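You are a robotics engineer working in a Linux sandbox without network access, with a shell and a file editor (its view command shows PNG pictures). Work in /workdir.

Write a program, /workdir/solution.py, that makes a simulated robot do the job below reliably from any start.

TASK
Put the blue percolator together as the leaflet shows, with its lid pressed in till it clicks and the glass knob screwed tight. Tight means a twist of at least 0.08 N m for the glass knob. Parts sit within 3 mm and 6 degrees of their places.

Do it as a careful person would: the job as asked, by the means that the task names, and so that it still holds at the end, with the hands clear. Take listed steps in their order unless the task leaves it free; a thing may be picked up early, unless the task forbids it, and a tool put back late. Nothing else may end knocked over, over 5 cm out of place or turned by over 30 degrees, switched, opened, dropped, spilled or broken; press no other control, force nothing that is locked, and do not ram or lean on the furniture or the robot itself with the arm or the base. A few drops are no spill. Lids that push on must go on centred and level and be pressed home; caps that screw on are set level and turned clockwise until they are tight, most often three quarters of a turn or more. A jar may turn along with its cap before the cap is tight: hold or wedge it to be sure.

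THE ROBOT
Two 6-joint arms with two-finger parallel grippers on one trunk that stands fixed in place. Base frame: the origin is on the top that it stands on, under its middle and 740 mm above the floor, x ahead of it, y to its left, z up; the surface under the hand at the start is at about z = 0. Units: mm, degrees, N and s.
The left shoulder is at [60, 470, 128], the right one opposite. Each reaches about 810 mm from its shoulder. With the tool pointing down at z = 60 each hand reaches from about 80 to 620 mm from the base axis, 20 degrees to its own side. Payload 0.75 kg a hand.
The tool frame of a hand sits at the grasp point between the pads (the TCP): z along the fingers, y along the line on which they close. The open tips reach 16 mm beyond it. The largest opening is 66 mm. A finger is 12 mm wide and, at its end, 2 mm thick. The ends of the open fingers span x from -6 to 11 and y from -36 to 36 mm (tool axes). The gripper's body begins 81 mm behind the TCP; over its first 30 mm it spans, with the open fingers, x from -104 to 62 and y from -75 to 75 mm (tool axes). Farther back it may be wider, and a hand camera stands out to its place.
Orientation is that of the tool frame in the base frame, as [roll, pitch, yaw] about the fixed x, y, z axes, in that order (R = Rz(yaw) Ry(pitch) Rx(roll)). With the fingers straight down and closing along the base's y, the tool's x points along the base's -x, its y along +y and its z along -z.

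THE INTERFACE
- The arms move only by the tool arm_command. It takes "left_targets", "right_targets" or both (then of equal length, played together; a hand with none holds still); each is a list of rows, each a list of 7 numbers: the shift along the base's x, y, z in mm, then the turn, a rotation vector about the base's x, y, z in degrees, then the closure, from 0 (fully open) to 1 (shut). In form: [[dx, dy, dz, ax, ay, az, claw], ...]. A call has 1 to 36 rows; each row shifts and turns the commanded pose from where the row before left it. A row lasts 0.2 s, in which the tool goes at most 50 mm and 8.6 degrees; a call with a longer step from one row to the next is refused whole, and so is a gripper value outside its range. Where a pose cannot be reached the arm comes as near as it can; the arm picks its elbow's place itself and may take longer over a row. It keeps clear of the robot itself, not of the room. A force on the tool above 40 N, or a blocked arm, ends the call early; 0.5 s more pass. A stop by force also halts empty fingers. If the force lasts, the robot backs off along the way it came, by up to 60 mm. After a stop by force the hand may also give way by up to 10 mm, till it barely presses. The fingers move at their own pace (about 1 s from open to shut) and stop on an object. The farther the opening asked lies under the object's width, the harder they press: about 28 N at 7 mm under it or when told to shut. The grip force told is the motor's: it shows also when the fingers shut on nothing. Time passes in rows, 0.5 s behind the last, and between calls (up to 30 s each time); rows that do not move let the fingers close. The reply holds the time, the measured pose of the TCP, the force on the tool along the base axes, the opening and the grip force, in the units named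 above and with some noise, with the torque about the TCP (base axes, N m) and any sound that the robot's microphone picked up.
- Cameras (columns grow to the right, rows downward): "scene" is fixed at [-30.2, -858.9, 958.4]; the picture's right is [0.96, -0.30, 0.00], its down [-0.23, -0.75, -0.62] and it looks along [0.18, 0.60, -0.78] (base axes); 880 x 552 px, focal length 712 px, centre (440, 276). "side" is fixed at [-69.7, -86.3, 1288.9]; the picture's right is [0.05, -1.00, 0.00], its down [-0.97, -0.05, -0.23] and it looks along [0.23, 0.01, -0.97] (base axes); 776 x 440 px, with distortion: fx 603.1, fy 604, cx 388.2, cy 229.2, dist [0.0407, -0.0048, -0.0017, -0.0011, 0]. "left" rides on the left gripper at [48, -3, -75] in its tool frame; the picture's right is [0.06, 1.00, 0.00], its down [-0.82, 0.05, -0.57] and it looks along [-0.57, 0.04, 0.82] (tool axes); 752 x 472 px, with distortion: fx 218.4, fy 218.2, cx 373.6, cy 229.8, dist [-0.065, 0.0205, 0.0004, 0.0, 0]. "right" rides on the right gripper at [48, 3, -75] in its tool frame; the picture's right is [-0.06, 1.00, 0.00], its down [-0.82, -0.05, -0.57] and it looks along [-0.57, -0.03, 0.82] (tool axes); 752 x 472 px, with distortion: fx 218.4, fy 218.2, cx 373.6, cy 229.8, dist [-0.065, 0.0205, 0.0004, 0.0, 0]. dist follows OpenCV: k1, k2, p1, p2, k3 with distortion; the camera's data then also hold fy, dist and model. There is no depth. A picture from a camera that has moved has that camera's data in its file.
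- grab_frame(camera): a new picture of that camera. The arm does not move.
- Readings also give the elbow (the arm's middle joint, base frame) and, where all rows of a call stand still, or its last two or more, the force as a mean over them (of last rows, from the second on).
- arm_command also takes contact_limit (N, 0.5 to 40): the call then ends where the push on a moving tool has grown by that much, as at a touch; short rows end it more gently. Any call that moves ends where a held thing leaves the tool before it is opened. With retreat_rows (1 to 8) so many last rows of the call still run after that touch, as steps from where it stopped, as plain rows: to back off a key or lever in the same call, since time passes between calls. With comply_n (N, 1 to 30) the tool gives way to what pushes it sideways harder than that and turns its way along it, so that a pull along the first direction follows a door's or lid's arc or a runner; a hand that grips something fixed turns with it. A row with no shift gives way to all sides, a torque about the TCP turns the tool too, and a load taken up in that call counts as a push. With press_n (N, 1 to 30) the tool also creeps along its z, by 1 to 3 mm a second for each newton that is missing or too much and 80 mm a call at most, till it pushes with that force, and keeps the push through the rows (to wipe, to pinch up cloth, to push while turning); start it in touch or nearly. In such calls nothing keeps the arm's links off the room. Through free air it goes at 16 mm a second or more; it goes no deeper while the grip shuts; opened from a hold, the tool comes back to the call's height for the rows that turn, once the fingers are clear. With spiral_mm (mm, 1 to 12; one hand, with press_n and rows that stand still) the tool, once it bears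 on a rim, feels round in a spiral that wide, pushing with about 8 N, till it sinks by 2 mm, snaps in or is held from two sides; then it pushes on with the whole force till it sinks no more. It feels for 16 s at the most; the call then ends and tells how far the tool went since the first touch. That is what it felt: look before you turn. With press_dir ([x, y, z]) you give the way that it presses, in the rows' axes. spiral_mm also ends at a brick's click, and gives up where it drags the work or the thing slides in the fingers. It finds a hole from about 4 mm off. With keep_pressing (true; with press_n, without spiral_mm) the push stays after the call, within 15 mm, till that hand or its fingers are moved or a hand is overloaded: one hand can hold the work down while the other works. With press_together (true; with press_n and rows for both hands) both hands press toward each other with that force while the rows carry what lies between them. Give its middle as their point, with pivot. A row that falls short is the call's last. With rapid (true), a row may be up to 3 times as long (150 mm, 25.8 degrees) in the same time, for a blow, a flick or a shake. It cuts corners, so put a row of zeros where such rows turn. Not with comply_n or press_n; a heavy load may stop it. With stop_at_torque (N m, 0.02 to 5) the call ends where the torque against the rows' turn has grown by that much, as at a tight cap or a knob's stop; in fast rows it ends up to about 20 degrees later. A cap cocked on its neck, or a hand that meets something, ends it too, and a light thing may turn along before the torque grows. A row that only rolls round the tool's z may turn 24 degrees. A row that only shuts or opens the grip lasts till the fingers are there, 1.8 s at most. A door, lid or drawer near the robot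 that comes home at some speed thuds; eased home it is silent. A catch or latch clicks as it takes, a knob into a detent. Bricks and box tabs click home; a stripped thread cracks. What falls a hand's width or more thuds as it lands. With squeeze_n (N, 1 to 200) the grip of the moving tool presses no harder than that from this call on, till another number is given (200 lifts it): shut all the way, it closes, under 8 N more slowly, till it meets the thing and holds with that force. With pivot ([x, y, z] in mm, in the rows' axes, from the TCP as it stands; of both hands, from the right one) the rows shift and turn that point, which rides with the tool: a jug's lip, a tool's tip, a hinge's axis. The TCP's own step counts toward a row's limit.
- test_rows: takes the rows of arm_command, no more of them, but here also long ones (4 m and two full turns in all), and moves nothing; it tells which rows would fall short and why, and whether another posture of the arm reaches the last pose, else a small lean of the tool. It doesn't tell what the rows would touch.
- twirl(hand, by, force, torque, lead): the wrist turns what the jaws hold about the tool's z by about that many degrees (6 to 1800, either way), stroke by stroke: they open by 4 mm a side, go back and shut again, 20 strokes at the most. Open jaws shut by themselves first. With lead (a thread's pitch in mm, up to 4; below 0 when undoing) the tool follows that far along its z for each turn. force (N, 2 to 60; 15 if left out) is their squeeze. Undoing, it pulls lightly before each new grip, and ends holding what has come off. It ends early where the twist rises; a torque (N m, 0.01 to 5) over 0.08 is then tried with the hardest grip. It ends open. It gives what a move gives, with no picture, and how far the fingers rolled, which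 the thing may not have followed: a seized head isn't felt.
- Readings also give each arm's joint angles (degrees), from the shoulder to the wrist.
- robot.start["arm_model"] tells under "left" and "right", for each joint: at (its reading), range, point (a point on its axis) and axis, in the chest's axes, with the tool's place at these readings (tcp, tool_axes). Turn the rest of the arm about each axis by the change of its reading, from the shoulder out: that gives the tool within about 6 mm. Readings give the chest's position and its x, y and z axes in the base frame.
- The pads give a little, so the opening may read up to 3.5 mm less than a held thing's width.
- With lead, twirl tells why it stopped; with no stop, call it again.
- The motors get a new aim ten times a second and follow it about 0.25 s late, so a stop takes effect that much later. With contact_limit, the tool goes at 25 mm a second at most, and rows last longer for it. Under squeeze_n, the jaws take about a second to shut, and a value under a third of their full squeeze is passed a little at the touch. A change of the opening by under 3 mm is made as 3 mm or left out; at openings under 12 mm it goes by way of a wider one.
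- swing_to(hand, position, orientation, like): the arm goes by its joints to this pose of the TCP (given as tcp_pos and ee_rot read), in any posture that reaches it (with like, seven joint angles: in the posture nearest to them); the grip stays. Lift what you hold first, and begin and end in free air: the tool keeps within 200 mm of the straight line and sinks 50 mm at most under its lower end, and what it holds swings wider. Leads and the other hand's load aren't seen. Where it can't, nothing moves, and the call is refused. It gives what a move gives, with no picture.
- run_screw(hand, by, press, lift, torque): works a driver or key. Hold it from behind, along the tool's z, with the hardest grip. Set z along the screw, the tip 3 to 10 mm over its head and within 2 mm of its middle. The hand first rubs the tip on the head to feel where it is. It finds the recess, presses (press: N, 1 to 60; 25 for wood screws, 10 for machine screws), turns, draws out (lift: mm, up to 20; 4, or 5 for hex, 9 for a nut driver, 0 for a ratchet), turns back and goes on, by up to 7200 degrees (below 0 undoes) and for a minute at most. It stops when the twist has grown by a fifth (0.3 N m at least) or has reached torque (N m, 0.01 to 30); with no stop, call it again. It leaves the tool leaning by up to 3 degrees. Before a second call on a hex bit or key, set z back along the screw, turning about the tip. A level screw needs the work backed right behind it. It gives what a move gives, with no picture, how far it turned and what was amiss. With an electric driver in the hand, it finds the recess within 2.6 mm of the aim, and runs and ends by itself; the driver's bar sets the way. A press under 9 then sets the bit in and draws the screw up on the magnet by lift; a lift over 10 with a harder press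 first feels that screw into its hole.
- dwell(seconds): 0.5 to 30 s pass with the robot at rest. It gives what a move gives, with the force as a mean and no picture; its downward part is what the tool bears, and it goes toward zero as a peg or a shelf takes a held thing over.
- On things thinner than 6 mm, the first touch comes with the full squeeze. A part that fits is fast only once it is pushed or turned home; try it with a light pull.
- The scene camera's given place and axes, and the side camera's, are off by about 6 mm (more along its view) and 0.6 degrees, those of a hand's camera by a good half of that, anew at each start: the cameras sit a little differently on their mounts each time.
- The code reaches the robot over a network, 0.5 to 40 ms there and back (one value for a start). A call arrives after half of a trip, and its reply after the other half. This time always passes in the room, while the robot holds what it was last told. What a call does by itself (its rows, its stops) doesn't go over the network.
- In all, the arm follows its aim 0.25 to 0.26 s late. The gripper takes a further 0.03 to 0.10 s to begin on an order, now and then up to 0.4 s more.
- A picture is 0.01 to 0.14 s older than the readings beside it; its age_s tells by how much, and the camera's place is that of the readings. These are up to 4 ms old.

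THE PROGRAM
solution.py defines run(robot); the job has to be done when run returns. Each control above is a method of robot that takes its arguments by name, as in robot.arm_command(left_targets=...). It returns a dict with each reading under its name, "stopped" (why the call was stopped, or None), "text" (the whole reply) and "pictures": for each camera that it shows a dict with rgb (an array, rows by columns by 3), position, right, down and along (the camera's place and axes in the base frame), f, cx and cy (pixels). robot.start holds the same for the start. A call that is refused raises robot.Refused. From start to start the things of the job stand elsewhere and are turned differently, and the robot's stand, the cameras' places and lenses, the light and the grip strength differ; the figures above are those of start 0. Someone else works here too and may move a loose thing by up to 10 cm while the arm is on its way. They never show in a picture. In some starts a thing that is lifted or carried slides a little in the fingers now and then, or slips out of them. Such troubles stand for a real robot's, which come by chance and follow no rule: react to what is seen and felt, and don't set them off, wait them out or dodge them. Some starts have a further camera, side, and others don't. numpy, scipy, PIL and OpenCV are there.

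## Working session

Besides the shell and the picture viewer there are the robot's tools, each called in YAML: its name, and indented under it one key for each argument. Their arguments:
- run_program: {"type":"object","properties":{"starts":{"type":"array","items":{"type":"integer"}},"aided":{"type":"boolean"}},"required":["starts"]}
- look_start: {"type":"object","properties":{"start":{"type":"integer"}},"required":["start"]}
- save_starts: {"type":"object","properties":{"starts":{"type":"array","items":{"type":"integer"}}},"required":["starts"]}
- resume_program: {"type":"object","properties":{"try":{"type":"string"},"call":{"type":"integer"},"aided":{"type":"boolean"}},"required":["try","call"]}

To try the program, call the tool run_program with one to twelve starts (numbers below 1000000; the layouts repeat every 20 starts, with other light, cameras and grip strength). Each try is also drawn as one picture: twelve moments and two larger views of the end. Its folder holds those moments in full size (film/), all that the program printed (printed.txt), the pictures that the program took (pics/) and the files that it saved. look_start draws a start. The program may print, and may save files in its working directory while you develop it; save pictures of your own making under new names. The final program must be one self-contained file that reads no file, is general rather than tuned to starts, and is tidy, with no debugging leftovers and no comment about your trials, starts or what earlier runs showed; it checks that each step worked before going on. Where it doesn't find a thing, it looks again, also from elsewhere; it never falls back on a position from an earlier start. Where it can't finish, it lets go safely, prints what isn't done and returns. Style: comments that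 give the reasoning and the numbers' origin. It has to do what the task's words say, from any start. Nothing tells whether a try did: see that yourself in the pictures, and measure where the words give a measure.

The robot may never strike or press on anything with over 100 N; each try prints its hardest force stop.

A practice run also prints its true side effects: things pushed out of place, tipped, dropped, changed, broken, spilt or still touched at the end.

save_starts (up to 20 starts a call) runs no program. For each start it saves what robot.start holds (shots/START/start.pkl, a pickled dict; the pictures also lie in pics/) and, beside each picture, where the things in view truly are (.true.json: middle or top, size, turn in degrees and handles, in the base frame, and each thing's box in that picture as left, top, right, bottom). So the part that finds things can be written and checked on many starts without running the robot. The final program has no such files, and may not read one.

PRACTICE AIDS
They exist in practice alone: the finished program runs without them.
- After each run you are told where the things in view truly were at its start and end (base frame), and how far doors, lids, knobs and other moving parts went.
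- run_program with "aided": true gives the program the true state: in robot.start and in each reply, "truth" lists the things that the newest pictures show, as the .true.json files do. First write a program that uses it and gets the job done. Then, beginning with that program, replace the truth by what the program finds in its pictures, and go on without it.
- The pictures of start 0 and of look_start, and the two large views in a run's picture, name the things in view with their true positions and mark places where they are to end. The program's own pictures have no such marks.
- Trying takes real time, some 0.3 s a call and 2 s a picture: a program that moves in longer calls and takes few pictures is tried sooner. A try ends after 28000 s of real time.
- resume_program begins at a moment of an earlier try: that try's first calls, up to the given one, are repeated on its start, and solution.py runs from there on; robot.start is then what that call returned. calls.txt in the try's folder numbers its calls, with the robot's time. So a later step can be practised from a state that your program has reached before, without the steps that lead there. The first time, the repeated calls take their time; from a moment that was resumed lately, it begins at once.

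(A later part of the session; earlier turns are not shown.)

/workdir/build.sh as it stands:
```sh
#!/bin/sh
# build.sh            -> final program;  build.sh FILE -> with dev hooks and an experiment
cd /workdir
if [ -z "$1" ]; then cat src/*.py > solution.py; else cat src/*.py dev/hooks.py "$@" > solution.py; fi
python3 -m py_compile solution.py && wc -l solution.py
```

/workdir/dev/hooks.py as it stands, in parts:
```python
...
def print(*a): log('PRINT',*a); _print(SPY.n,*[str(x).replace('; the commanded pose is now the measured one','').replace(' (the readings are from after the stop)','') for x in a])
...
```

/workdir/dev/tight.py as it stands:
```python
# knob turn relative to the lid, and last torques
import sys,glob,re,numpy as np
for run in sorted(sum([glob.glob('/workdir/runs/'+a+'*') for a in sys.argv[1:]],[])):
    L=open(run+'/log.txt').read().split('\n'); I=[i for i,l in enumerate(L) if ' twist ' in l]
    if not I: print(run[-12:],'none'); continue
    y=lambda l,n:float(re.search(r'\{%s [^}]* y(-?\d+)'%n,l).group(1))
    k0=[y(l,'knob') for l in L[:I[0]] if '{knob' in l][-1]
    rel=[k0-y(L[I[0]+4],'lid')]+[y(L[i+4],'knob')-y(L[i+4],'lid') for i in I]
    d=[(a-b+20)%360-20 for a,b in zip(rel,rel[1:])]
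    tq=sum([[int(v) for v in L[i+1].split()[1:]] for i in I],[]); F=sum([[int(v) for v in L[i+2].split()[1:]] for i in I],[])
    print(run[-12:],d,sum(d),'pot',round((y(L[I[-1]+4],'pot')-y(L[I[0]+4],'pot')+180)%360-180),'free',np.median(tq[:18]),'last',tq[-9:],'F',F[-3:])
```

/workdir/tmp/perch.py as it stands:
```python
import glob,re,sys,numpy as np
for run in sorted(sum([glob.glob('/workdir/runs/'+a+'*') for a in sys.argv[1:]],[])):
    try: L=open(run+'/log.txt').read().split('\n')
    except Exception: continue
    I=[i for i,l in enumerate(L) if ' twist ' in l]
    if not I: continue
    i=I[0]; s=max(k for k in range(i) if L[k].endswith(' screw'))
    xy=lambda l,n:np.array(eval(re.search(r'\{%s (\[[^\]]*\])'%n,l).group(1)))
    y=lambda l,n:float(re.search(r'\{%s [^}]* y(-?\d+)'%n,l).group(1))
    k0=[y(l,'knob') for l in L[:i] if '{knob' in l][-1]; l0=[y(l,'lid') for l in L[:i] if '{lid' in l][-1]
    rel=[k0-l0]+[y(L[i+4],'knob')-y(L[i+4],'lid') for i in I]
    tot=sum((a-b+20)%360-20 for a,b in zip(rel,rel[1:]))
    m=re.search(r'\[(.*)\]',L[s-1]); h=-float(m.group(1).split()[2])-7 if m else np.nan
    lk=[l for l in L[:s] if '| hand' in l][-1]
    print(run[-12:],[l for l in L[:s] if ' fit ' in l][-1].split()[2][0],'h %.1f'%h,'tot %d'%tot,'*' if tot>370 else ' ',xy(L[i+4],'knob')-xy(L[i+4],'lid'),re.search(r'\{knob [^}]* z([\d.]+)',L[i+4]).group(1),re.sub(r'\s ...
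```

```bash
cd /workdir; python3 dev/tight.py 045; python3 tmp/perch.py 045 | cut -c1-60; grep -B9 -A8 'closed to 0' runs/045_start249/log.txt | cut -c1-200; grep -B9 -A3 'closed to 0' runs/033_start225/log.txt | cut -c1-200; grep -B3 -A8 'Setback.*out of reach' runs/045_start251/log.txt | cut -c1-300
```

```text
045_start207 [91.0, 245.0, 25.0] 361.0 pot -3 free 3.5 last [0, 1, 8, 14, 17, 13, 15, 17, 36] F [9, 10, 12]
045_start208 [89.0, 239.0, 31.0] 359.0 pot -1 free 4.0 last [15, 18, 17, 17, 11, 23, 16, 22, 18] F [15, 16, 15]
045_start227 [90.0, 239.0, 30.0] 359.0 pot -6 free 1.5 last [2, 0, -2, -2, 8, 7, 16, 16, 36] F [11, 13, 15]
045_start239 [92.0, 240.0, 30.0] 362.0 pot -7 free 1.0 last [-6, -3, 5, 14, 15, 18, 15, 15, 40] F [13, 13, 12]
045_start241 [90.0, 236.0, 34.0] 360.0 pot -2 free 2.0 last [19, 16, 13, 9, 18, 16, 15, 15, 35] F [10, 11, 11]
045_start248 [90.0, 239.0, 37.0] 366.0 pot -2 free 4.5 last [9, 5, 1, 0, 4, 8, 13, 16, 30] F [17, 16, 15]
045_start249 [90.0, 239.0, 32.0] 361.0 pot -6 free 2.5 last [0, 5, 9, 11, 17, 16, 15, 13, 43] F [9, 9, 14]
045_start250 [90.0, 238.0, 31.0] 359.0 pot -4 free 0.5 last [15, 18, 14, 12, 22, 15, 12, 8, 30] F [14, 14, 13]
045_start251 [90.0, 240.0, 29.0] 359.0 pot -5 free 3.0 last [-2, 5, 6, 15, 18, 14, 16, 15, 42] F [17, 16, 13]
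045_start252 [90.0, 240.0, 23.0] 353.0 pot 0 free 3.0 last [5, -2, -1, 6, 9, 19, 17, 19, 18] F [14, 13, 13]
045_start253 [91.0, 238.0, 33.0] 362.0 pot -4 free 1.0 last [-8, 4, 6, 14, 16, 12, 14, 12, 32] F [14, 15, 18]
045_start302 [90.0, 244.0, 26.0] 360.0 pot -1 free 1.0 last [-1, -1, -4, -2, -5, 9, 12, 13, 37] F [14, 11, 13]
045_start207 r h -1.1 tot 361   [0. 0.] 153.0  [ 3.2 -0.3 24
045_start208 r h -1.5 tot 360   [0. 0.] 153.0  [ 2.6 0.1 23.
045_start227 r h -1.0 tot 360   [1. 0.] 153.0  [ 3.8 -0.2 24
045_start239 r h -0.4 tot 362   [0. 0.] 153.0  [ 3.8 -0.1 24
045_start241 r h -1.9 tot 360   [0. 0.] 153.0  [ 3.8 -0.2 23
045_start248 r h -1.1 tot 360   [0. 0.] 153.0  [ 3.2 -0. 24.
045_start249 r h -1.2 tot 361   [0. 0.] 153.0  [ 3.5 -0.1 24
045_start250 r h -1.7 tot 360   [0. 0.] 153.0  [ 3.8 -0.2 24
045_start251 r h -0.8 tot 359   [0. 0.] 153.0  [ 3.4 0. 23.9
045_start252 r h -1.3 tot 354   [0. 0.] 153.0  [ 3.1 0.1 24.
045_start253 r h -1.0 tot 360   [0. 0.] 153.0  [ 3.4 0.1 23.
045_start302 l h -0.6 tot 360   [0. 0.] 153.0  [ 4. 0.1 22.1
 416   seat [ -0.    0.1 129.4] lean 0.8 {lid [318.0, -128.0] t0 y114 z129.0} {pot [318.0, -129.0] t0 y-90 z0.0}
 416 add knob
 416 pick knob ('right', array([-15., 286.,  24.,   0.,   0.,   0.,   0.]), 'Grip', None)
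 421   look knob 0.81/52/s3 
 424   look knob 0.71/53/s1 
 427   approach 3 calls [-0.6  0.2  0.1] drag 4.4
 432   lower True 5 calls [ 0.  -0.2  0.4] F 5.2 drag 4.5
 434   lower True 2 calls [-0.2 -0.1  0.2] F 5.2 drag 5.0
 436   look ~knob 0.13/61/s11 
 437 PRINT Setback: the fingers closed to 0 mm, which isn't the knob.
 437 recover
 440 hunt knob [ 332.4 -544.4   15. ]
 443   look  
 446   look lid 0.87/66/s3 pot 0.70/54/s1 
 449   look  
 449 inspect knob [ 265.5 -479.5   -0. ]
 454   look ~pot 0.66/20/s2 
 458   look  
 413   seat [ -1.1  -1.5 128.8] lean 0.3 {lid [213.0, -226.0] t0 y71 z129.0} {pot [215.0, -227.0] t0 y-23 z0.0}
 413 add knob
 413 pick knob ('right', array([  7., 272.,  24.,   0.,   0.,   0.,   0.]), 'Grip', None)
 418   look knob 0.74/53/s1 ~pot 0.47/24/s1 
 421   look knob 0.73/52/s0 
 426   approach 5 calls [-0.5 -0.5 -0.8] drag 4.5
 431   lower True 5 calls [-0.2 -0.1 -0.3] F 4.4 drag 3.9
 434   lower True 3 calls [-0.1 -0.1  0.8] F 4.3 drag 4.2
 436   look ~knob 0.15/59/s9 
 437 PRINT Setback: the fingers closed to 0 mm, which isn't the knob.
 437 recover
 440 hunt knob [ 325.6 -438.5   15. ]
 443   look pot 0.65/30/s1 
 437   look knob 0.55/57/s2 ~pot 0.59/23/s3 
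 439   approach 2 calls [-0.2  0.1 -1. ] drag 4.9
 444    !! None right hand out of reach, approached as far as the arm can: row 1 (row 1: the arm would meet the robot's body; short by 3.0 mm and 0.0 degrees)
 444 PRINT Setback: the right arm stopped: out of reach.
 444 recover
 446 hunt knob [ 100.2 -319.9   15. ]
 449   look lid 0.67/145/s2 pot 0.91/45/s0 
 452   look lid 0.75/166/s2 pot 0.51/216/s2 
 455   look pot 0.81/33/s0 
 455 inspect knob [ 101. -320.    0.]
 460   look pot 0.87/28/s4 
 464   look lid 0.70/40/s15 pot 0.91/59/s5 
```

```bash
cd /workdir && ./build.sh && awk 'length>115' solution.py | wc -l && grep -c -i -E "truth|pickle|open\(|debug|SPY" solution.py; cp solution.py tmp/final_v3.py
```

```text
2021 solution.py
0
0
```

run_program:
  starts: [312,313,314,315,316,317,318,319,320,321,322,323]

```text
start 312: the program ran to its end; ended at 962 s after 965 calls; force stops 0; side effects: none; picture: runs/046_start312/film.png
truly, at the start (base frame, mm): percolator pot middle [152.0, -122.0, 68.0], turned 162.0 degrees; pump stem middle [172.0, 37.0, 68.0], turned -93.0 degrees; percolator basket middle [196.0, 120.0, 23.0], turned 157.0 degrees; spreader plate middle [100.0, 246.0, 9.0], turned -42.0 degrees; percolator lid middle [82.0, -295.0, 14.0], turned -105.0 degrees; glass knob middle [336.0, -350.0, 15.0], turned 41.0 degrees; leaflet middle [471.0, -459.0, 133.0], turned -94.0 degrees
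truly, at the end (base frame, mm): percolator pot middle [147.0, -114.0, 68.0], turned 149.0 degrees; pump stem middle [148.0, -114.0, 72.0], turned -108.0 degrees; percolator basket middle [149.0, -114.0, 98.0], turned 134.0 degrees; spreader plate middle [149.0, -114.0, 125.0], turned -44.0 degrees; percolator lid middle [148.0, -115.0, 143.0], turned -128.0 degrees; glass knob middle [148.0, -114.0, 170.0], turned -173.0 degrees; leaflet middle [471.0, -459.0, 133.0], turned -94.0 degrees
Setback: the basket isn't where it was.
Setback: the left arm stopped: stopped in row 1 (left hand): the held thing left the tool; the commanded pose is now the measured one.
Setback: the right arm stopped: stopped in row 3 (right hand): the held thing left the tool; the commanded pose is now the measured one.
Setback: the right arm stopped: stopped in row 9 (right hand): the held thing left the tool; the commanded pose is now the measured one.
Stopped: the knob doesn't get tight.
Not done: the knob isn't in place.

start 313: the program ran to its end; ended at 453 s after 464 calls; force stops 0; side effects: none; picture: runs/046_start313/film.png
truly, at the start (base frame, mm): percolator pot middle [57.0, -263.0, 68.0], turned 173.0 degrees; pump stem middle [239.0, -82.0, 68.0], turned -136.0 degrees; percolator basket middle [145.0, -62.0, 23.0], turned 83.0 degrees; spreader plate middle [178.0, 45.0, 9.0], turned 129.0 degrees; percolator lid middle [328.0, -304.0, 14.0], turned -142.0 degrees; glass knob middle [302.0, -593.0, 15.0], turned -49.0 degrees; leaflet middle [509.0, -462.0, 133.0], turned -97.0 degrees
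truly, at the end (base frame, mm): percolator pot middle [58.0, -264.0, 68.0], turned 163.0 degrees; pump stem middle [60.0, -264.0, 72.0], turned -118.0 degrees; percolator basket middle [60.0, -264.0, 98.0], turned 84.0 degrees; spreader plate middle [60.0, -265.0, 125.0], turned 133.0 degrees; percolator lid middle [60.0, -264.0, 143.0], turned -89.0 degrees; glass knob middle [60.0, -264.0, 165.0], turned -148.0 degrees; leaflet middle [509.0, -462.0, 133.0], turned -97.0 degrees
The percolator is put together.

start 314: the program ran to its end; ended at 886 s after 936 calls; force stops 0; side effects: none; picture: runs/046_start314/film.png
truly, at the start (base frame, mm): percolator pot middle [152.0, -171.0, 68.0], turned 29.0 degrees; pump stem middle [373.0, -63.0, 68.0], turned 31.0 degrees; percolator basket middle [324.0, 51.0, 23.0], turned -136.0 degrees; spreader plate middle [374.0, 192.0, 9.0], turned 9.0 degrees; percolator lid middle [262.0, -418.0, 14.0], turned 58.0 degrees; glass knob middle [210.0, -569.0, 15.0], turned 176.0 degrees; leaflet middle [563.0, -414.0, 133.0], turned -84.0 degrees
truly, at the end (base frame, mm): percolator pot middle [143.0, -194.0, 68.0], turned -132.0 degrees; pump stem middle [144.0, -193.0, 72.0], turned -7.0 degrees; percolator basket middle [144.0, -194.0, 98.0], turned 73.0 degrees; spreader plate middle [144.0, -193.0, 125.0], turned -176.0 degrees; percolator lid middle [144.0, -193.0, 143.0], turned -71.0 degrees; glass knob middle [144.0, -193.0, 168.0], turned 139.0 degrees; leaflet middle [563.0, -414.0, 133.0], turned -84.0 degrees
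The percolator is put together.

start 315: the program ran to its end; ended at 551 s after 548 calls; force stops 0; side effects: none; picture: runs/046_start315/film.png
truly, at the start (base frame, mm): percolator pot middle [227.0, -233.0, 68.0], turned -175.0 degrees; pump stem middle [302.0, -35.0, 68.0], turned 130.0 degrees; percolator basket middle [319.0, 390.0, 23.0], turned -130.0 degrees; spreader plate middle [266.0, 64.0, 9.0], turned -168.0 degrees; percolator lid middle [311.0, -442.0, 14.0], turned 171.0 degrees; glass knob middle [177.0, -407.0, 15.0], turned -121.0 degrees; leaflet middle [533.0, -471.0, 133.0], turned -92.0 degrees
truly, at the end (base frame, mm): percolator pot middle [226.0, -233.0, 68.0], turned -179.0 degrees; pump stem middle [228.0, -233.0, 72.0], turned 125.0 degrees; percolator basket middle [228.0, -233.0, 98.0], turned 151.0 degrees; spreader plate middle [228.0, -233.0, 125.0], turned 172.0 degrees; percolator lid middle [228.0, -233.0, 143.0], turned -148.0 degrees; glass knob middle [228.0, -233.0, 165.0], turned 62.0 degrees; leaflet middle [533.0, -471.0, 133.0], turned -92.0 degrees
Setback: the left arm stopped: stopped in row 1 (left hand): the held thing left the tool; the commanded pose is now the measured one.
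The percolator is put together.

start 316: the program ran to its end; ended at 687 s after 686 calls; force stops 0; side effects: none; picture: runs/046_start316/film.png
truly, at the start (base frame, mm): percolator pot middle [293.0, -146.0, 68.0], turned -171.0 degrees; pump stem middle [265.0, 138.0, 68.0], turned -26.0 degrees; percolator basket middle [198.0, 20.0, 23.0], turned 175.0 degrees; spreader plate middle [340.0, 236.0, 9.0], turned 79.0 degrees; percolator lid middle [308.0, -310.0, 14.0], turned -93.0 degrees; glass knob middle [216.0, -429.0, 15.0], turned -46.0 degrees; leaflet middle [574.0, -455.0, 133.0], turned -102.0 degrees
truly, at the end (base frame, mm): percolator pot middle [295.0, -148.0, 68.0], turned 161.0 degrees; pump stem middle [298.0, -149.0, 72.0], turned -104.0 degrees; percolator basket middle [298.0, -149.0, 98.0], turned 102.0 degrees; spreader plate middle [298.0, -149.0, 125.0], turned 5.0 degrees; percolator lid middle [297.0, -148.0, 143.0], turned -85.0 degrees; glass knob middle [297.0, -148.0, 165.0], turned 111.0 degrees; leaflet middle [574.0, -455.0, 133.0], turned -102.0 degrees
Setback: the right arm stopped: stopped in row 7 (right hand): the held thing left the tool; the commanded pose is now the measured one.
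The percolator is put together.

start 317: the program ran to its end; ended at 521 s after 548 calls; force stops 0; side effects: none; picture: runs/046_start317/film.png
truly, at the start (base frame, mm): percolator pot middle [241.0, -15.0, 68.0], turned -73.0 degrees; pump stem middle [418.0, 225.0, 68.0], turned -64.0 degrees; percolator basket middle [289.0, 308.0, 23.0], turned 160.0 degrees; spreader plate middle [312.0, 197.0, 9.0], turned -142.0 degrees; percolator lid middle [270.0, -218.0, 14.0], turned -100.0 degrees; glass knob middle [267.0, -498.0, 15.0], turned 139.0 degrees; leaflet middle [604.0, -270.0, 133.0], turned -105.0 degrees
truly, at the end (base frame, mm): percolator pot middle [242.0, -17.0, 68.0], turned -82.0 degrees; pump stem middle [242.0, -16.0, 72.0], turned -107.0 degrees; percolator basket middle [242.0, -16.0, 98.0], turned 6.0 degrees; spreader plate middle [242.0, -16.0, 125.0], turned 97.0 degrees; percolator lid middle [242.0, -16.0, 143.0], turned -139.0 degrees; glass knob middle [242.0, -16.0, 165.0], turned -6.0 degrees; leaflet middle [604.0, -270.0, 133.0], turned -105.0 degrees
The percolator is put together.

start 318: the program ran to its end; ended at 548 s after 581 calls; force stops 0; side effects: none; picture: runs/046_start318/film.png
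truly, at the start (base frame, mm): percolator pot middle [262.0, -173.0, 68.0], turned -160.0 degrees; pump stem middle [46.0, -147.0, 68.0], turned 34.0 degrees; percolator basket middle [319.0, 152.0, 23.0], turned -104.0 degrees; spreader plate middle [288.0, 11.0, 9.0], turned -167.0 degrees; percolator lid middle [221.0, -568.0, 14.0], turned -99.0 degrees; glass knob middle [149.0, -349.0, 15.0], turned 87.0 degrees; leaflet middle [540.0, -425.0, 133.0], turned -80.0 degrees
truly, at the end (base frame, mm): percolator pot middle [262.0, -174.0, 68.0], turned -166.0 degrees; pump stem middle [264.0, -174.0, 72.0], turned -8.0 degrees; percolator basket middle [265.0, -174.0, 98.0], turned -156.0 degrees; spreader plate middle [265.0, -174.0, 125.0], turned 179.0 degrees; percolator lid middle [264.0, -174.0, 143.0], turned -23.0 degrees; glass knob middle [264.0, -174.0, 165.0], turned -147.0 degrees; leaflet middle [540.0, -425.0, 133.0], turned -80.0 degrees
The percolator is put together.

start 319: the program ran to its end; ended at 555 s after 572 calls; force stops 0; side effects: none; picture: runs/046_start319/film.png
truly, at the start (base frame, mm): percolator pot middle [250.0, -69.0, 68.0], turned 128.0 degrees; pump stem middle [76.0, 284.0, 68.0], turned 67.0 degrees; percolator basket middle [138.0, 118.0, 23.0], turned -91.0 degrees; spreader plate middle [244.0, 175.0, 9.0], turned -101.0 degrees; percolator lid middle [368.0, -348.0, 14.0], turned -40.0 degrees; glass knob middle [78.0, -337.0, 15.0], turned 132.0 degrees; leaflet middle [583.0, -351.0, 133.0], turned -82.0 degrees
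truly, at the end (base frame, mm): percolator pot middle [251.0, -65.0, 68.0], turned 121.0 degrees; pump stem middle [251.0, -67.0, 72.0], turned 41.0 degrees; percolator basket middle [252.0, -67.0, 98.0], turned -119.0 degrees; spreader plate middle [252.0, -66.0, 125.0], turned 105.0 degrees; percolator lid middle [252.0, -67.0, 143.0], turned -7.0 degrees; glass knob middle [252.0, -67.0, 165.0], turned -103.0 degrees; leaflet middle [583.0, -351.0, 133.0], turned -82.0 degrees
The percolator is put together.

start 320: the program ran to its end; ended at 587 s after 581 calls; force stops 0; side effects: none; picture: runs/046_start320/film.png
truly, at the start (base frame, mm): percolator pot middle [270.0, -100.0, 68.0], turned 17.0 degrees; pump stem middle [85.0, -50.0, 68.0], turned 91.0 degrees; percolator basket middle [4.0, 141.0, 23.0], turned -179.0 degrees; spreader plate middle [118.0, 247.0, 9.0], turned -97.0 degrees; percolator lid middle [179.0, -320.0, 14.0], turned 18.0 degrees; glass knob middle [232.0, -505.0, 15.0], turned 30.0 degrees; leaflet middle [453.0, -439.0, 133.0], turned -71.0 degrees
truly, at the end (base frame, mm): percolator pot middle [272.0, -104.0, 68.0], turned 14.0 degrees; pump stem middle [270.0, -104.0, 72.0], turned 64.0 degrees; percolator basket middle [270.0, -105.0, 98.0], turned 118.0 degrees; spreader plate middle [270.0, -105.0, 125.0], turned -146.0 degrees; percolator lid middle [270.0, -104.0, 143.0], turned 22.0 degrees; glass knob middle [270.0, -104.0, 165.0], turned -115.0 degrees; leaflet middle [453.0, -439.0, 133.0], turned -71.0 degrees
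Setback: the plate isn't where it was.
The percolator is put together.

start 321: the program ran to its end; ended at 553 s after 539 calls; force stops 0; side effects: none; picture: runs/046_start321/film.png
truly, at the start (base frame, mm): percolator pot middle [218.0, 18.0, 68.0], turned -13.0 degrees; pump stem middle [310.0, 141.0, 68.0], turned 179.0 degrees; percolator basket middle [-4.0, 146.0, 23.0], turned 174.0 degrees; spreader plate middle [431.0, 187.0, 9.0], turned 47.0 degrees; percolator lid middle [47.0, -140.0, 14.0], turned -171.0 degrees; glass knob middle [191.0, -487.0, 15.0], turned 156.0 degrees; leaflet middle [398.0, -383.0, 133.0], turned -91.0 degrees
truly, at the end (base frame, mm): percolator pot middle [213.0, 14.0, 68.0], turned -13.0 degrees; pump stem middle [212.0, 14.0, 72.0], turned 159.0 degrees; percolator basket middle [212.0, 14.0, 98.0], turned 154.0 degrees; spreader plate middle [212.0, 14.0, 125.0], turned -26.0 degrees; percolator lid middle [211.0, 15.0, 143.0], turned 59.0 degrees; glass knob middle [211.0, 15.0, 165.0], turned 26.0 degrees; leaflet middle [398.0, -383.0, 133.0], turned -91.0 degrees
Setback: the left arm stopped: stopped in row 3 (left hand): the held thing left the tool; the commanded pose is now the measured one.
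The percolator is put together.

start 322: the program ran to its end; ended at 510 s after 501 calls; force stops 0; side effects: none; picture: runs/046_start322/film.png
truly, at the start (base frame, mm): percolator pot middle [243.0, 73.0, 68.0], turned -130.0 degrees; pump stem middle [323.0, 421.0, 68.0], turned -153.0 degrees; percolator basket middle [135.0, 313.0, 23.0], turned -32.0 degrees; spreader plate middle [335.0, 255.0, 9.0], turned -148.0 degrees; percolator lid middle [218.0, -280.0, 14.0], turned -125.0 degrees; glass knob middle [321.0, -417.0, 15.0], turned 124.0 degrees; leaflet middle [490.0, -453.0, 133.0], turned -93.0 degrees
truly, at the end (base frame, mm): percolator pot middle [241.0, 70.0, 68.0], turned -136.0 degrees; pump stem middle [242.0, 71.0, 72.0], turned 146.0 degrees; percolator basket middle [243.0, 70.0, 98.0], turned -38.0 degrees; spreader plate middle [243.0, 71.0, 125.0], turned 179.0 degrees; percolator lid middle [242.0, 72.0, 143.0], turned 8.0 degrees; glass knob middle [242.0, 72.0, 165.0], turned 124.0 degrees; leaflet middle [490.0, -453.0, 133.0], turned -93.0 degrees
The percolator is put together.

start 323: the program ran to its end; ended at 494 s after 496 calls; force stops 0; side effects: none; picture: runs/046_start323/film.png
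truly, at the start (base frame, mm): percolator pot middle [257.0, 195.0, 68.0], turned 82.0 degrees; pump stem middle [147.0, -22.0, 68.0], turned -53.0 degrees; percolator basket middle [33.0, 180.0, 23.0], turned 169.0 degrees; spreader plate middle [-84.0, 251.0, 9.0], turned -83.0 degrees; percolator lid middle [217.0, -137.0, 14.0], turned 98.0 degrees; glass knob middle [86.0, -115.0, 15.0], turned 124.0 degrees; leaflet middle [469.0, -252.0, 133.0], turned -80.0 degrees
truly, at the end (base frame, mm): percolator pot middle [258.0, 195.0, 68.0], turned 80.0 degrees; pump stem middle [258.0, 193.0, 72.0], turned -30.0 degrees; percolator basket middle [258.0, 193.0, 98.0], turned -154.0 degrees; spreader plate middle [258.0, 192.0, 125.0], turned -20.0 degrees; percolator lid middle [257.0, 193.0, 143.0], turned 111.0 degrees; glass knob middle [257.0, 193.0, 165.0], turned -19.0 degrees; leaflet middle [469.0, -252.0, 133.0], turned -80.0 degrees
Setback: the knob isn't where it was.
The percolator is put together.
```

```bash
cd /workdir; for s in 312 314; do echo $s; awk '{d=$2-p; p=$2; if ($1>380) printf "%s%s:%.1f ", ($4=="grab_frame"?"\n#":""), $1, d}' runs/046_start$s/calls.txt | awk '{printf "%s n=%d long:", $1, NF-1; for(i=2;i<=NF;i++){split($i,a,":"); if (a[2]>0.9) printf " %s", $i}; print ""}' | cut -c1-230; done; ls runs/046_start314/pics | tail -n 30 | tr '\n' ' '
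```

```text
312
381:0.9 n=2 long:
#384:0.1 n=4 long: 385:1.5 386:2.6
#389:0.0 n=2 long: 390:1.1
#392:0.0 n=11 long:
#404:0.0 n=4 long: 405:1.6 406:1.1
#409:0.0 n=4 long: 410:3.1 412:1.1
#414:0.0 n=4 long: 415:1.5
#419:0.0 n=23 long: 420:1.1 439:1.5
#443:0.0 n=4 long: 444:1.4 445:3.3
#448:0.0 n=2 long: 449:1.0
#451:0.0 n=12 long:
#464:0.0 n=4 long: 465:1.6 466:1.1
#469:0.0 n=6 long: 470:3.3 471:1.3 472:1.5 474:3.7
#476:0.0 n=2 long: 477:1.6
#479:0.0 n=2 long: 480:2.4
#482:0.0 n=4 long: 483:2.4 484:3.3
#487:0.0 n=3 long: 488:2.7
#491:0.0 n=4 long: 492:5.4 493:2.9
#496:0.0 n=2 long: 497:1.0
#499:0.0 n=12 long:
#512:0.0 n=4 long: 513:1.6 514:1.1
#517:0.0 n=3 long: 518:3.8
#521:0.0 n=16 long: 534:1.5 535:1.2
#538:0.0 n=4 long: 539:1.4 540:2.3
#543:0.0 n=2 long: 544:1.1
#546:0.0 n=16 long:
#563:0.0 n=4 long: 564:1.6 565:1.1
#568:0.1 n=4 long: 569:6.9
#573:0.0 n=5 long: 574:1.3
#579:0.0 n=26 long: 580:1.0 592:1.4 593:1.5 594:1.3 595:1.3 596:1.3 597:1.5 599:1.5 600:1.1 602:1.2 603:3.5
#606:0.0 n=12 long:
#619:0.1 n=28 long: 620:1.5 624:1.4 625:1.3 626:1.3 627:1.3 628:1.4 629:1.4 630:1.3 631:1.3 632:1.3 633:1.4 634:1.3 635:1.3 636:1.3 637:1.3 638:1.5 639:1.3 641:1.5 642:1.1 644:1.2 645:7.1
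#648:0.0 n=12 long:
#661:0.0 n=16 long: 662:1.8 665:1.1 666:1.1 667:1.1 668:1.1 669:1.2 671:1.5 672:1.1 674:1.2 675:2.4
#678:0.0 n=16 long:
#695:0.0 n=18 long: 696:1.6 701:1.1 702:1.1 703:1.2 704:1.1 705:1.1 707:1.5 708:1.2 710:1.2 711:2.1
#714:0.1 n=11 long:
#726:0.0 n=17 long: 727:1.6 731:1.1 732:1.1 733:1.3 734:1.1 735:1.1 737:1.5 738:1.2 740:1.2 741:2.1
#744:0.1 n=14 long:
#759:0.0 n=17 long: 760:1.6 764:1.1 765:1.1 766:1.1 767:1.1 768:1.2 770:1.5 771:1.1 773:1.2 774:2.2
#777:0.0 n=17 long:
#795:0.0 n=17 long: 796:1.8 799:1.1 800:1.1 801:1.1 802:1.2 803:1.1 805:2.4 806:1.1 809:1.2 810:2.2
#813:0.0 n=9 long:
#823:0.1 n=16 long: 824:1.6 827:1.1 828:1.2 829:1.1 830:1.1 831:1.1 833:1.6 834:1.1 836:1.2 837:2.3
#840:0.0 n=14 long:
#855:0.0 n=17 long: 856:1.6 860:1.1 861:1.2 862:1.1 863:1.1 864:1.1 866:1.6 867:1.1 869:1.2 870:2.3
#873:0.0 n=14 long:
#888:0.0 n=17 long: 889:1.6 893:1.1 894:1.1 895:1.2 896:1.1 897:1.1 899:1.5 900:1.1 902:1.2 903:2.1
#906:0.0 n=12 long:
#919:0.0 n=16 long: 920:1.6 923:1.1 924:1.1 925:1.1 926:1.1 927:1.2 929:1.5 930:1.1 932:1.2 933:2.2
#936:0.0 n=14 long: 937:1.1
#951:0.0 n=14 long: 952:1.6 956:1.1 957:1.1 958:1.1 959:1.1 960:1.2 962:1.5 963:1.1 965:6.6
314
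381:0.7 n=31 long: 399:1.4 400:1.4 401:1.3 402:1.3 403:1.4 404:1.4 406:2.0 409:2.1 410:3.5
#413:0.0 n=9 long:
#423:0.0 n=17 long: 424:1.5 425:1.0 426:1.3 428:1.0 432:1.0 434:1.9 435:1.2 437:1.6 438:2.2
#441:0.0 n=12 long:
#454:0.0 n=16 long: 455:1.6 456:1.1 457:1.0 461:1.4 464:2.4 465:1.1 467:1.3 468:2.1
#471:0.0 n=11 long:
#483:0.0 n=21 long: 484:1.6 485:1.0 488:1.5 492:1.0 495:1.0 498:1.9 499:1.2 501:1.6 502:2.6
#505:0.0 n=12 long:
#518:0.0 n=13 long: 519:1.6 520:1.0 522:1.3 523:1.4 525:2.3 526:1.2 528:1.6 529:2.2
#532:0.0 n=12 long:
#545:0.0 n=18 long: 546:1.6 548:1.2 550:1.4 555:1.0 557:2.4 558:1.1 560:1.2 561:2.2
#564:0.0 n=11 long:
#576:0.0 n=17 long: 577:1.6 579:1.1 583:1.0 584:1.1 587:2.3 588:1.2 590:1.6 591:2.1
#594:0.0 n=12 long:
#607:0.0 n=16 long: 608:1.6 611:1.0 613:1.1 614:1.2 617:2.4 618:1.1 620:1.7 621:2.1
#624:0.1 n=12 long:
#637:0.0 n=18 long: 638:1.6 639:1.0 642:1.0 644:1.0 646:1.0 649:2.4 650:1.1 652:1.7 653:2.1
#656:0.1 n=11 long:
#668:0.0 n=19 long: 669:1.6 670:1.1 671:1.2 679:1.0 681:1.9 682:1.2 684:1.6 685:2.2
#688:0.0 n=12 long:
#701:0.0 n=16 long: 702:1.6 703:1.1 705:1.0 707:1.1 709:1.0 711:1.9 712:1.2 714:1.6 715:2.2
#718:0.0 n=11 long: 720:1.0
#730:0.0 n=15 long: 731:1.6 732:1.1 733:1.2 734:1.1 735:1.1 736:1.0 739:2.4 740:1.1 742:1.7 743:2.1
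#746:0.1 n=11 long:
#758:0.0 n=16 long: 759:1.8 760:1.2 762:1.0 765:1.1 766:1.1 768:2.3 769:1.2 771:1.6 772:2.3
#775:0.0 n=13 long:
#789:0.1 n=22 long: 790:1.5 791:1.0 793:1.2 797:1.2 799:1.1 801:1.2 805:2.4 806:1.1 808:1.6 809:2.1
#812:0.0 n=12 long:
#825:0.1 n=19 long: 826:1.5 827:1.2 828:1.1 829:1.2 832:1.1 836:1.1 838:2.3 839:1.1 841:1.6 842:2.1
#845:0.0 n=14 long:
#860:0.0 n=19 long: 861:1.6 862:1.2 863:1.1 866:1.0 873:2.4 874:1.1 876:1.7 877:2.1
#880:0.1 n=13 long:
#894:0.1 n=15 long: 895:1.5 896:1.0 897:1.1 899:1.2 901:1.3 903:2.3 904:1.2 906:1.6 907:2.1
#910:0.0 n=11 long:
#922:0.1 n=14 long: 923:1.5 924:1.2 926:1.2 927:1.2 928:1.0 931:1.1 933:2.3 934:1.2 936:6.6
748_right.json 748_right.png 766_right.json 766_right.png 778_right.json 778_right.png 794_right.json 794_right.png 806_right.json 806_right.png 824_right.json 824_right.png 838_right.json 838_right.png 862_right.json 862_right.png 875_right.json 875_right.png 896_right.json 896_right.png 911_right.json 911_right.png 931_right.json 931_right.png 946_right.json 946_right.png 962_right.json 962_right.png 974_right.json 974_right.png 
```

View /workdir/runs/046_start314/film.png

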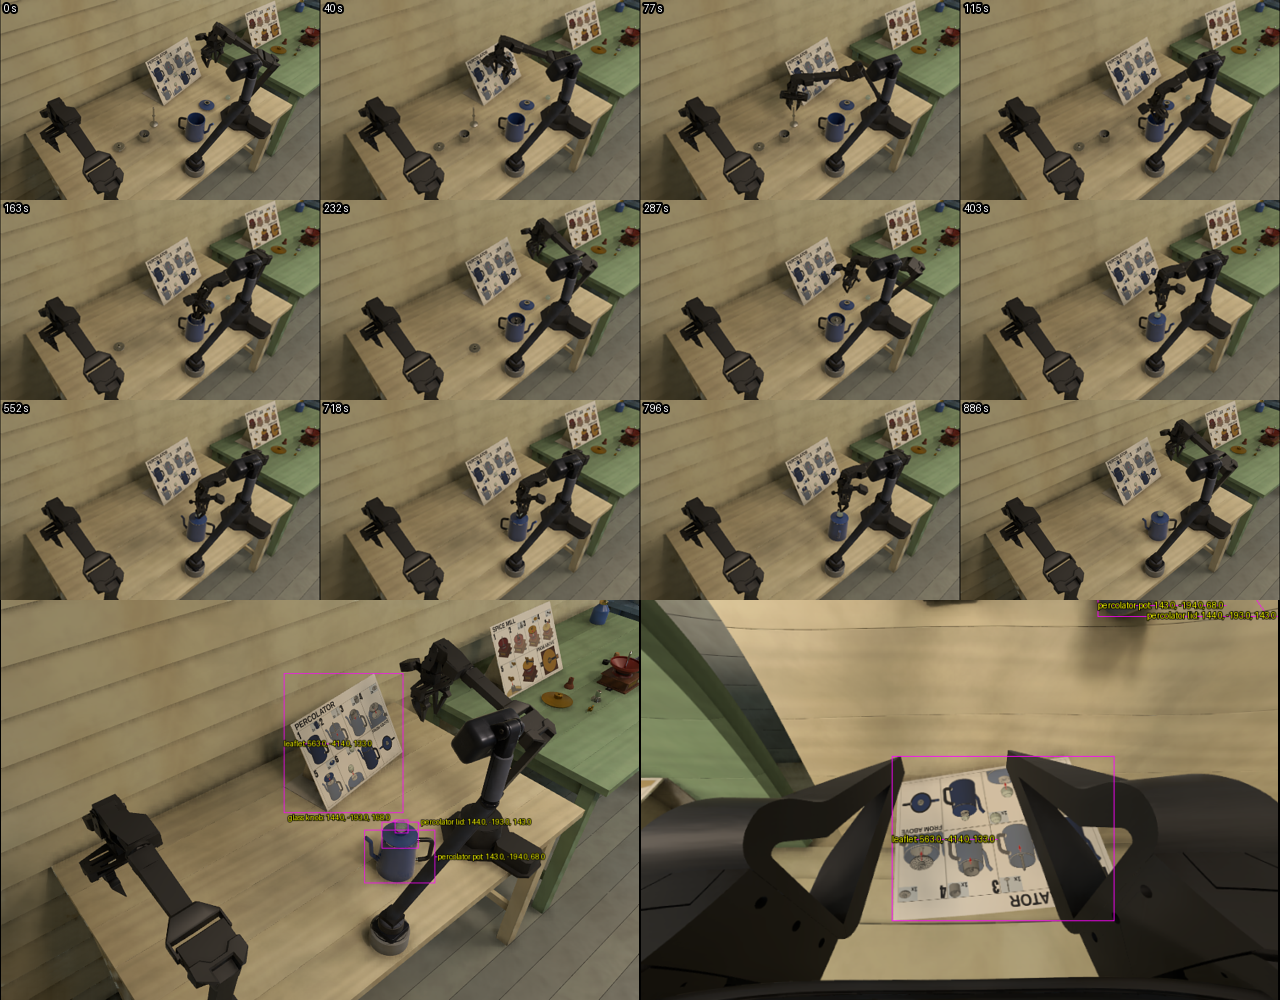

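```bash
cd /workdir && cat > tmp/mont.py <<'E'
import sys,glob,cv2,numpy as np,os,re
run=sys.argv[1]; a,b=map(int,sys.argv[2].split('-'))
calls=[int(l.split()[0]) for l in open('runs/%s/calls.txt'%run) if 'grab_frame' in l]
P=sorted(glob.glob('runs/%s/pics/*.png'%run),key=lambda p:int(os.path.basename(p).split('_')[0])); P=P[-len(calls):]
T=[]
for c,p in zip(calls,P):
    if a<=c<=b:
        im=cv2.imread(p)[90:330,256:496][::-1,::-1]; im=cv2.resize(((im/255)**.75*255).astype(np.uint8),(380,380),interpolation=cv2.INTER_CUBIC)
        cv2.putText(im,str(c),(4,22),0,.8,(0,255,255),2); T.append(im)
while len(T)%4: T.append(T[0]*0)
cv2.imwrite(sys.argv[3],np.vstack([np.hstack(T[i:i+4]) for i in range(0,len(T),4)]))
E
python3 tmp/mont.py 046_start312 496-620 tmp/a.png; grep grab runs/046_start314/calls.txt | awk '$1>330 && $1<460{printf "%s ",$1}'; python3 tmp/mont.py 046_start314 350-441 tmp/b.png
```

```text
338 343 346 358 363 369 375 413 423 441 454 
```

View /workdir/tmp/a.png

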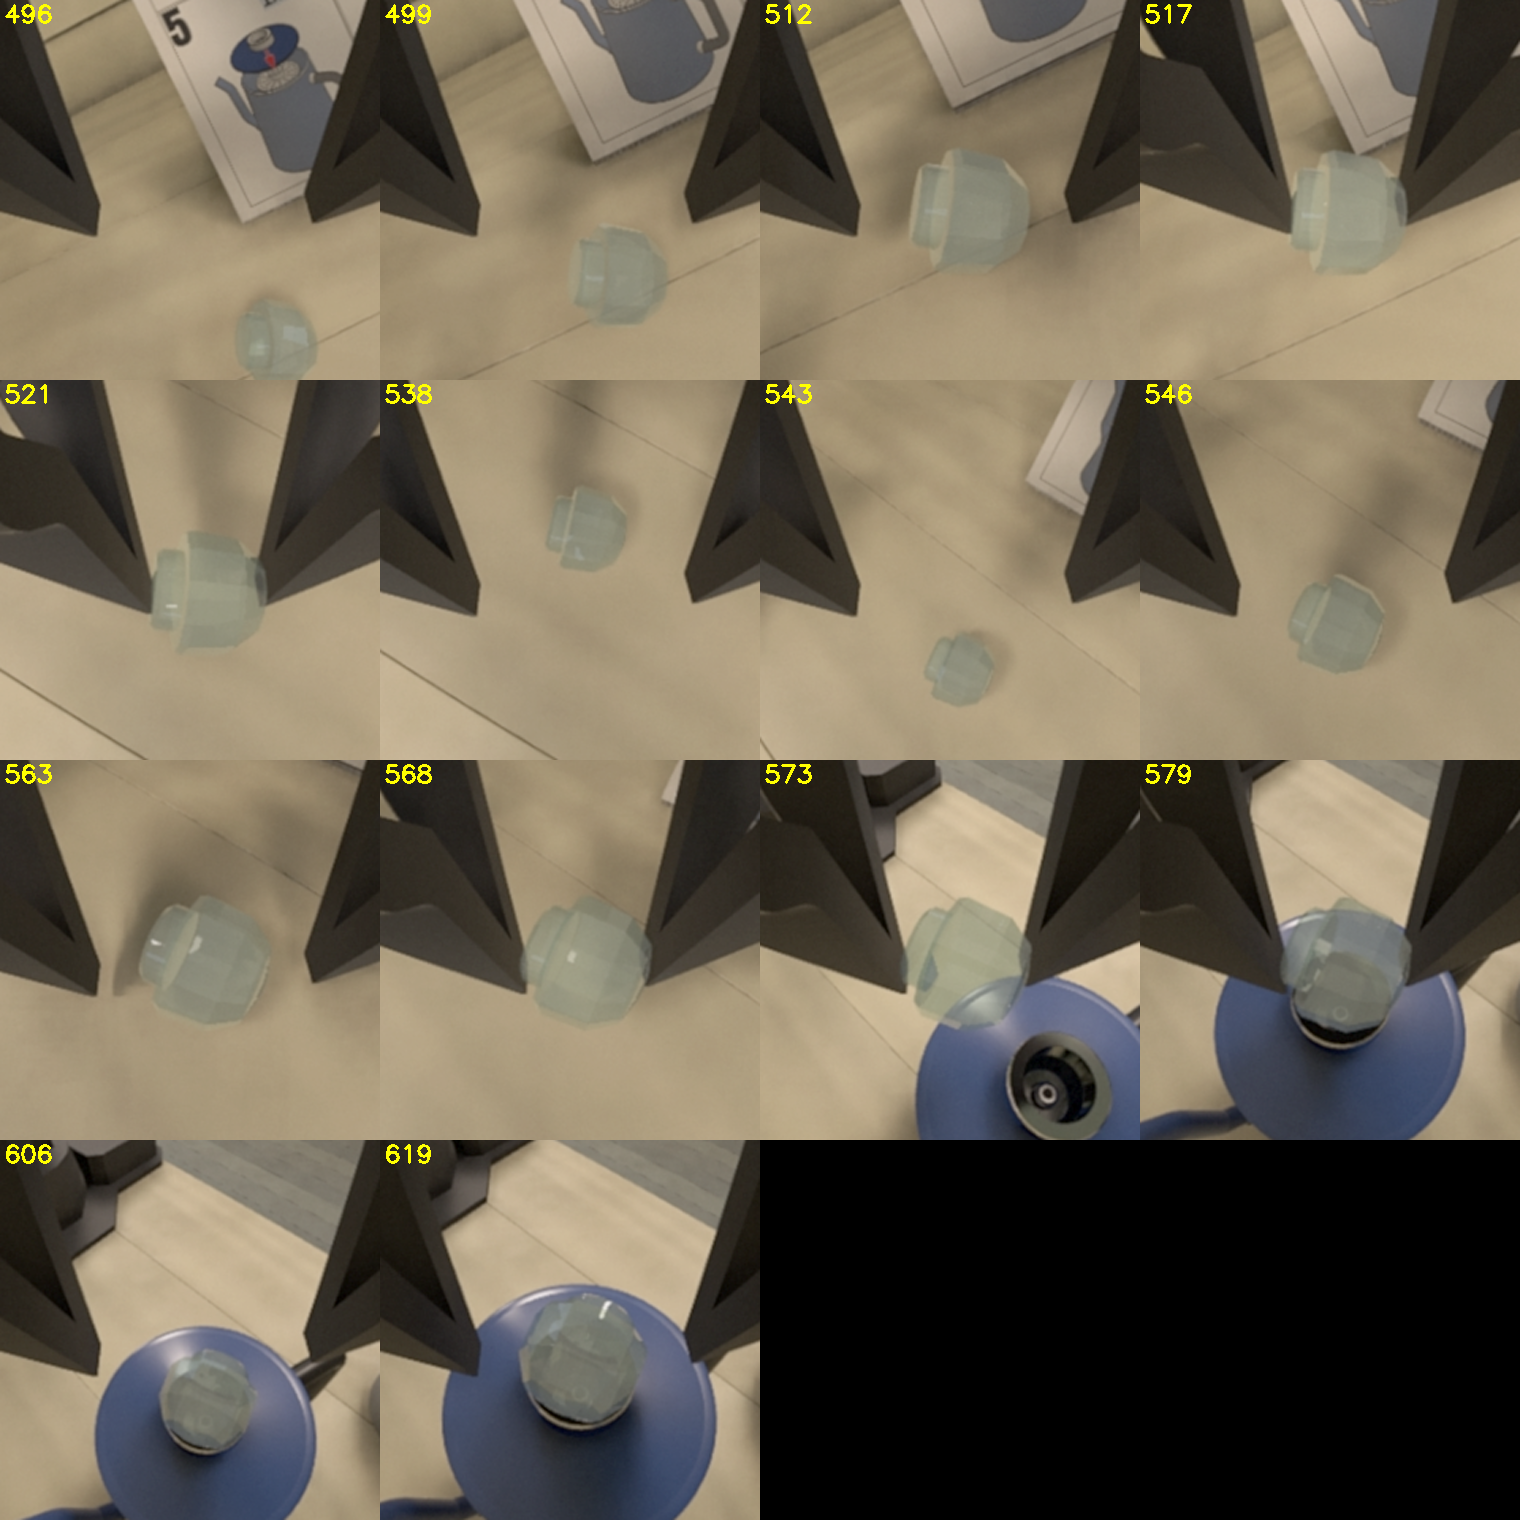

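View /workdir/tmp/b.png

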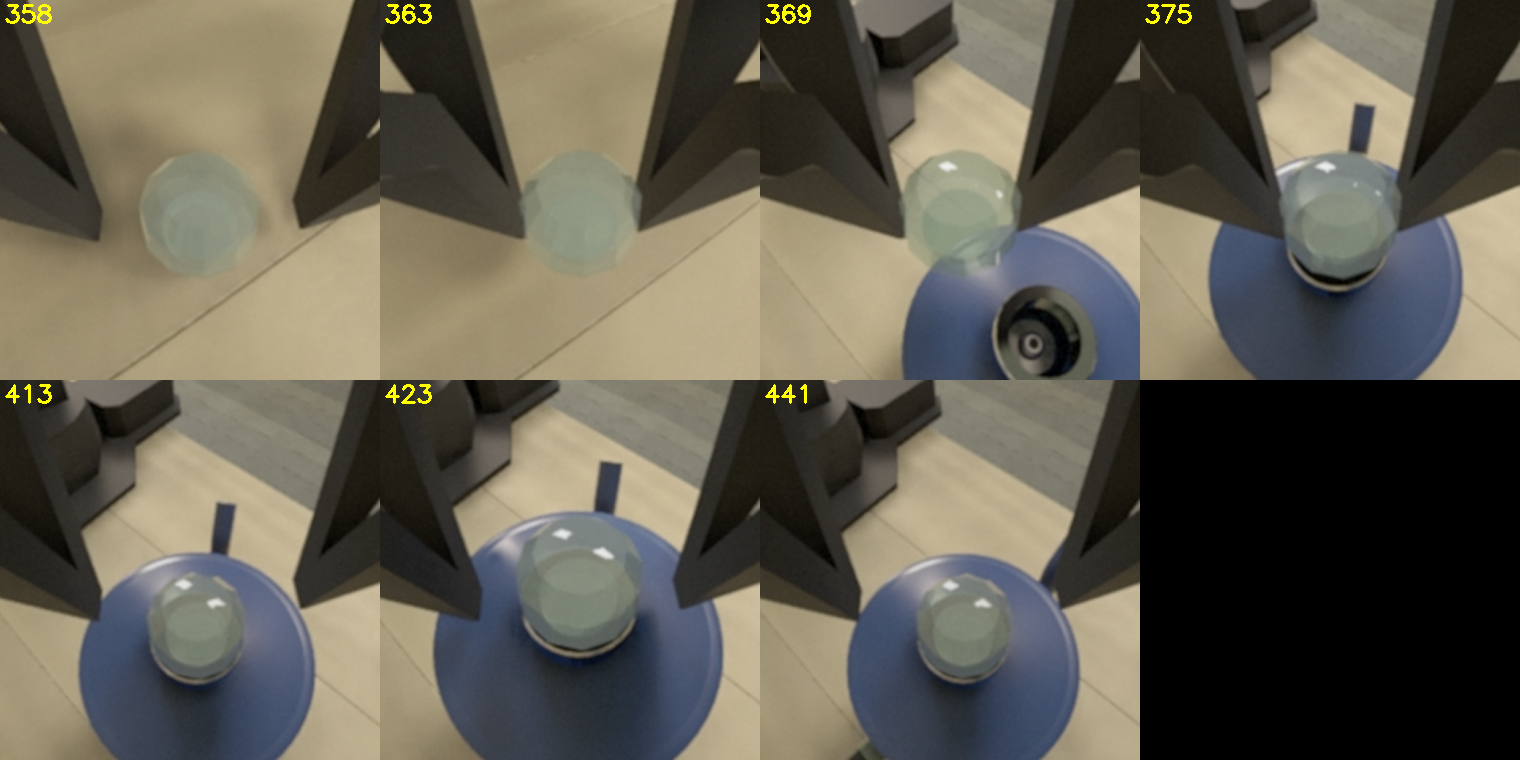

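```bash
cd /workdir; awk '{d=$2-p; p=$2; if ($1>374 && $1<440) printf "%s%s:%.1f ", ($4=="grab_frame"?"#":""), $1, d}' runs/046_start314/calls.txt; cat > solution.py <<'E'
import numpy as np
def run(robot):
    def show(tag,r,full=False):
        T={t['name']:t for t in robot.grab_frame(camera='right')['truth']}
        k,l=T.get('glass knob'),T.get('percolator lid')
        if full: print(k)
        print(tag,'rel',(k['yaw']-l['yaw'])%360,'knob t',k['tilt'],k['centre'],k['foot_top_z'],'lid',l['yaw'],l['centre'][:2],l['tilt'],'tq',r['right_wrist_torque'][2],'F',r['right_ft_force'],r['right_ee_rot'],r['right_tcp_pos'][2],r['right_finger_gap'],r.get('heard') or '')
    show('start',robot.start,True)
    for _ in range(9):
        show('cw',robot.arm_command(right_targets=[[0,0,-.15,0,0,-3.75,1]]*4))
E
```

```text
#375:0.0 376:1.1 377:0.7 378:0.7 379:0.7 380:0.8 381:0.7 382:0.7 383:0.7 384:0.8 385:0.7 386:0.7 387:0.7 388:0.8 389:0.7 390:0.7 391:0.7 392:0.8 393:0.7 394:0.7 395:0.7 396:0.8 397:0.7 398:0.7 399:1.4 400:1.4 401:1.3 402:1.3 403:1.4 404:1.4 405:0.7 406:2.0 407:0.9 408:0.7 409:2.1 410:3.5 411:0.7 412:0.8 #413:0.0 414:0.8 415:0.7 416:0.7 417:0.7 418:0.8 419:0.7 420:0.7 421:0.7 422:0.8 #423:0.0 424:1.5 425:1.0 426:1.3 427:0.9 428:1.0 429:0.9 430:0.9 431:0.7 432:1.0 433:0.7 434:1.9 435:1.2 436:0.7 437:1.6 438:2.2 439:0.7 
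```

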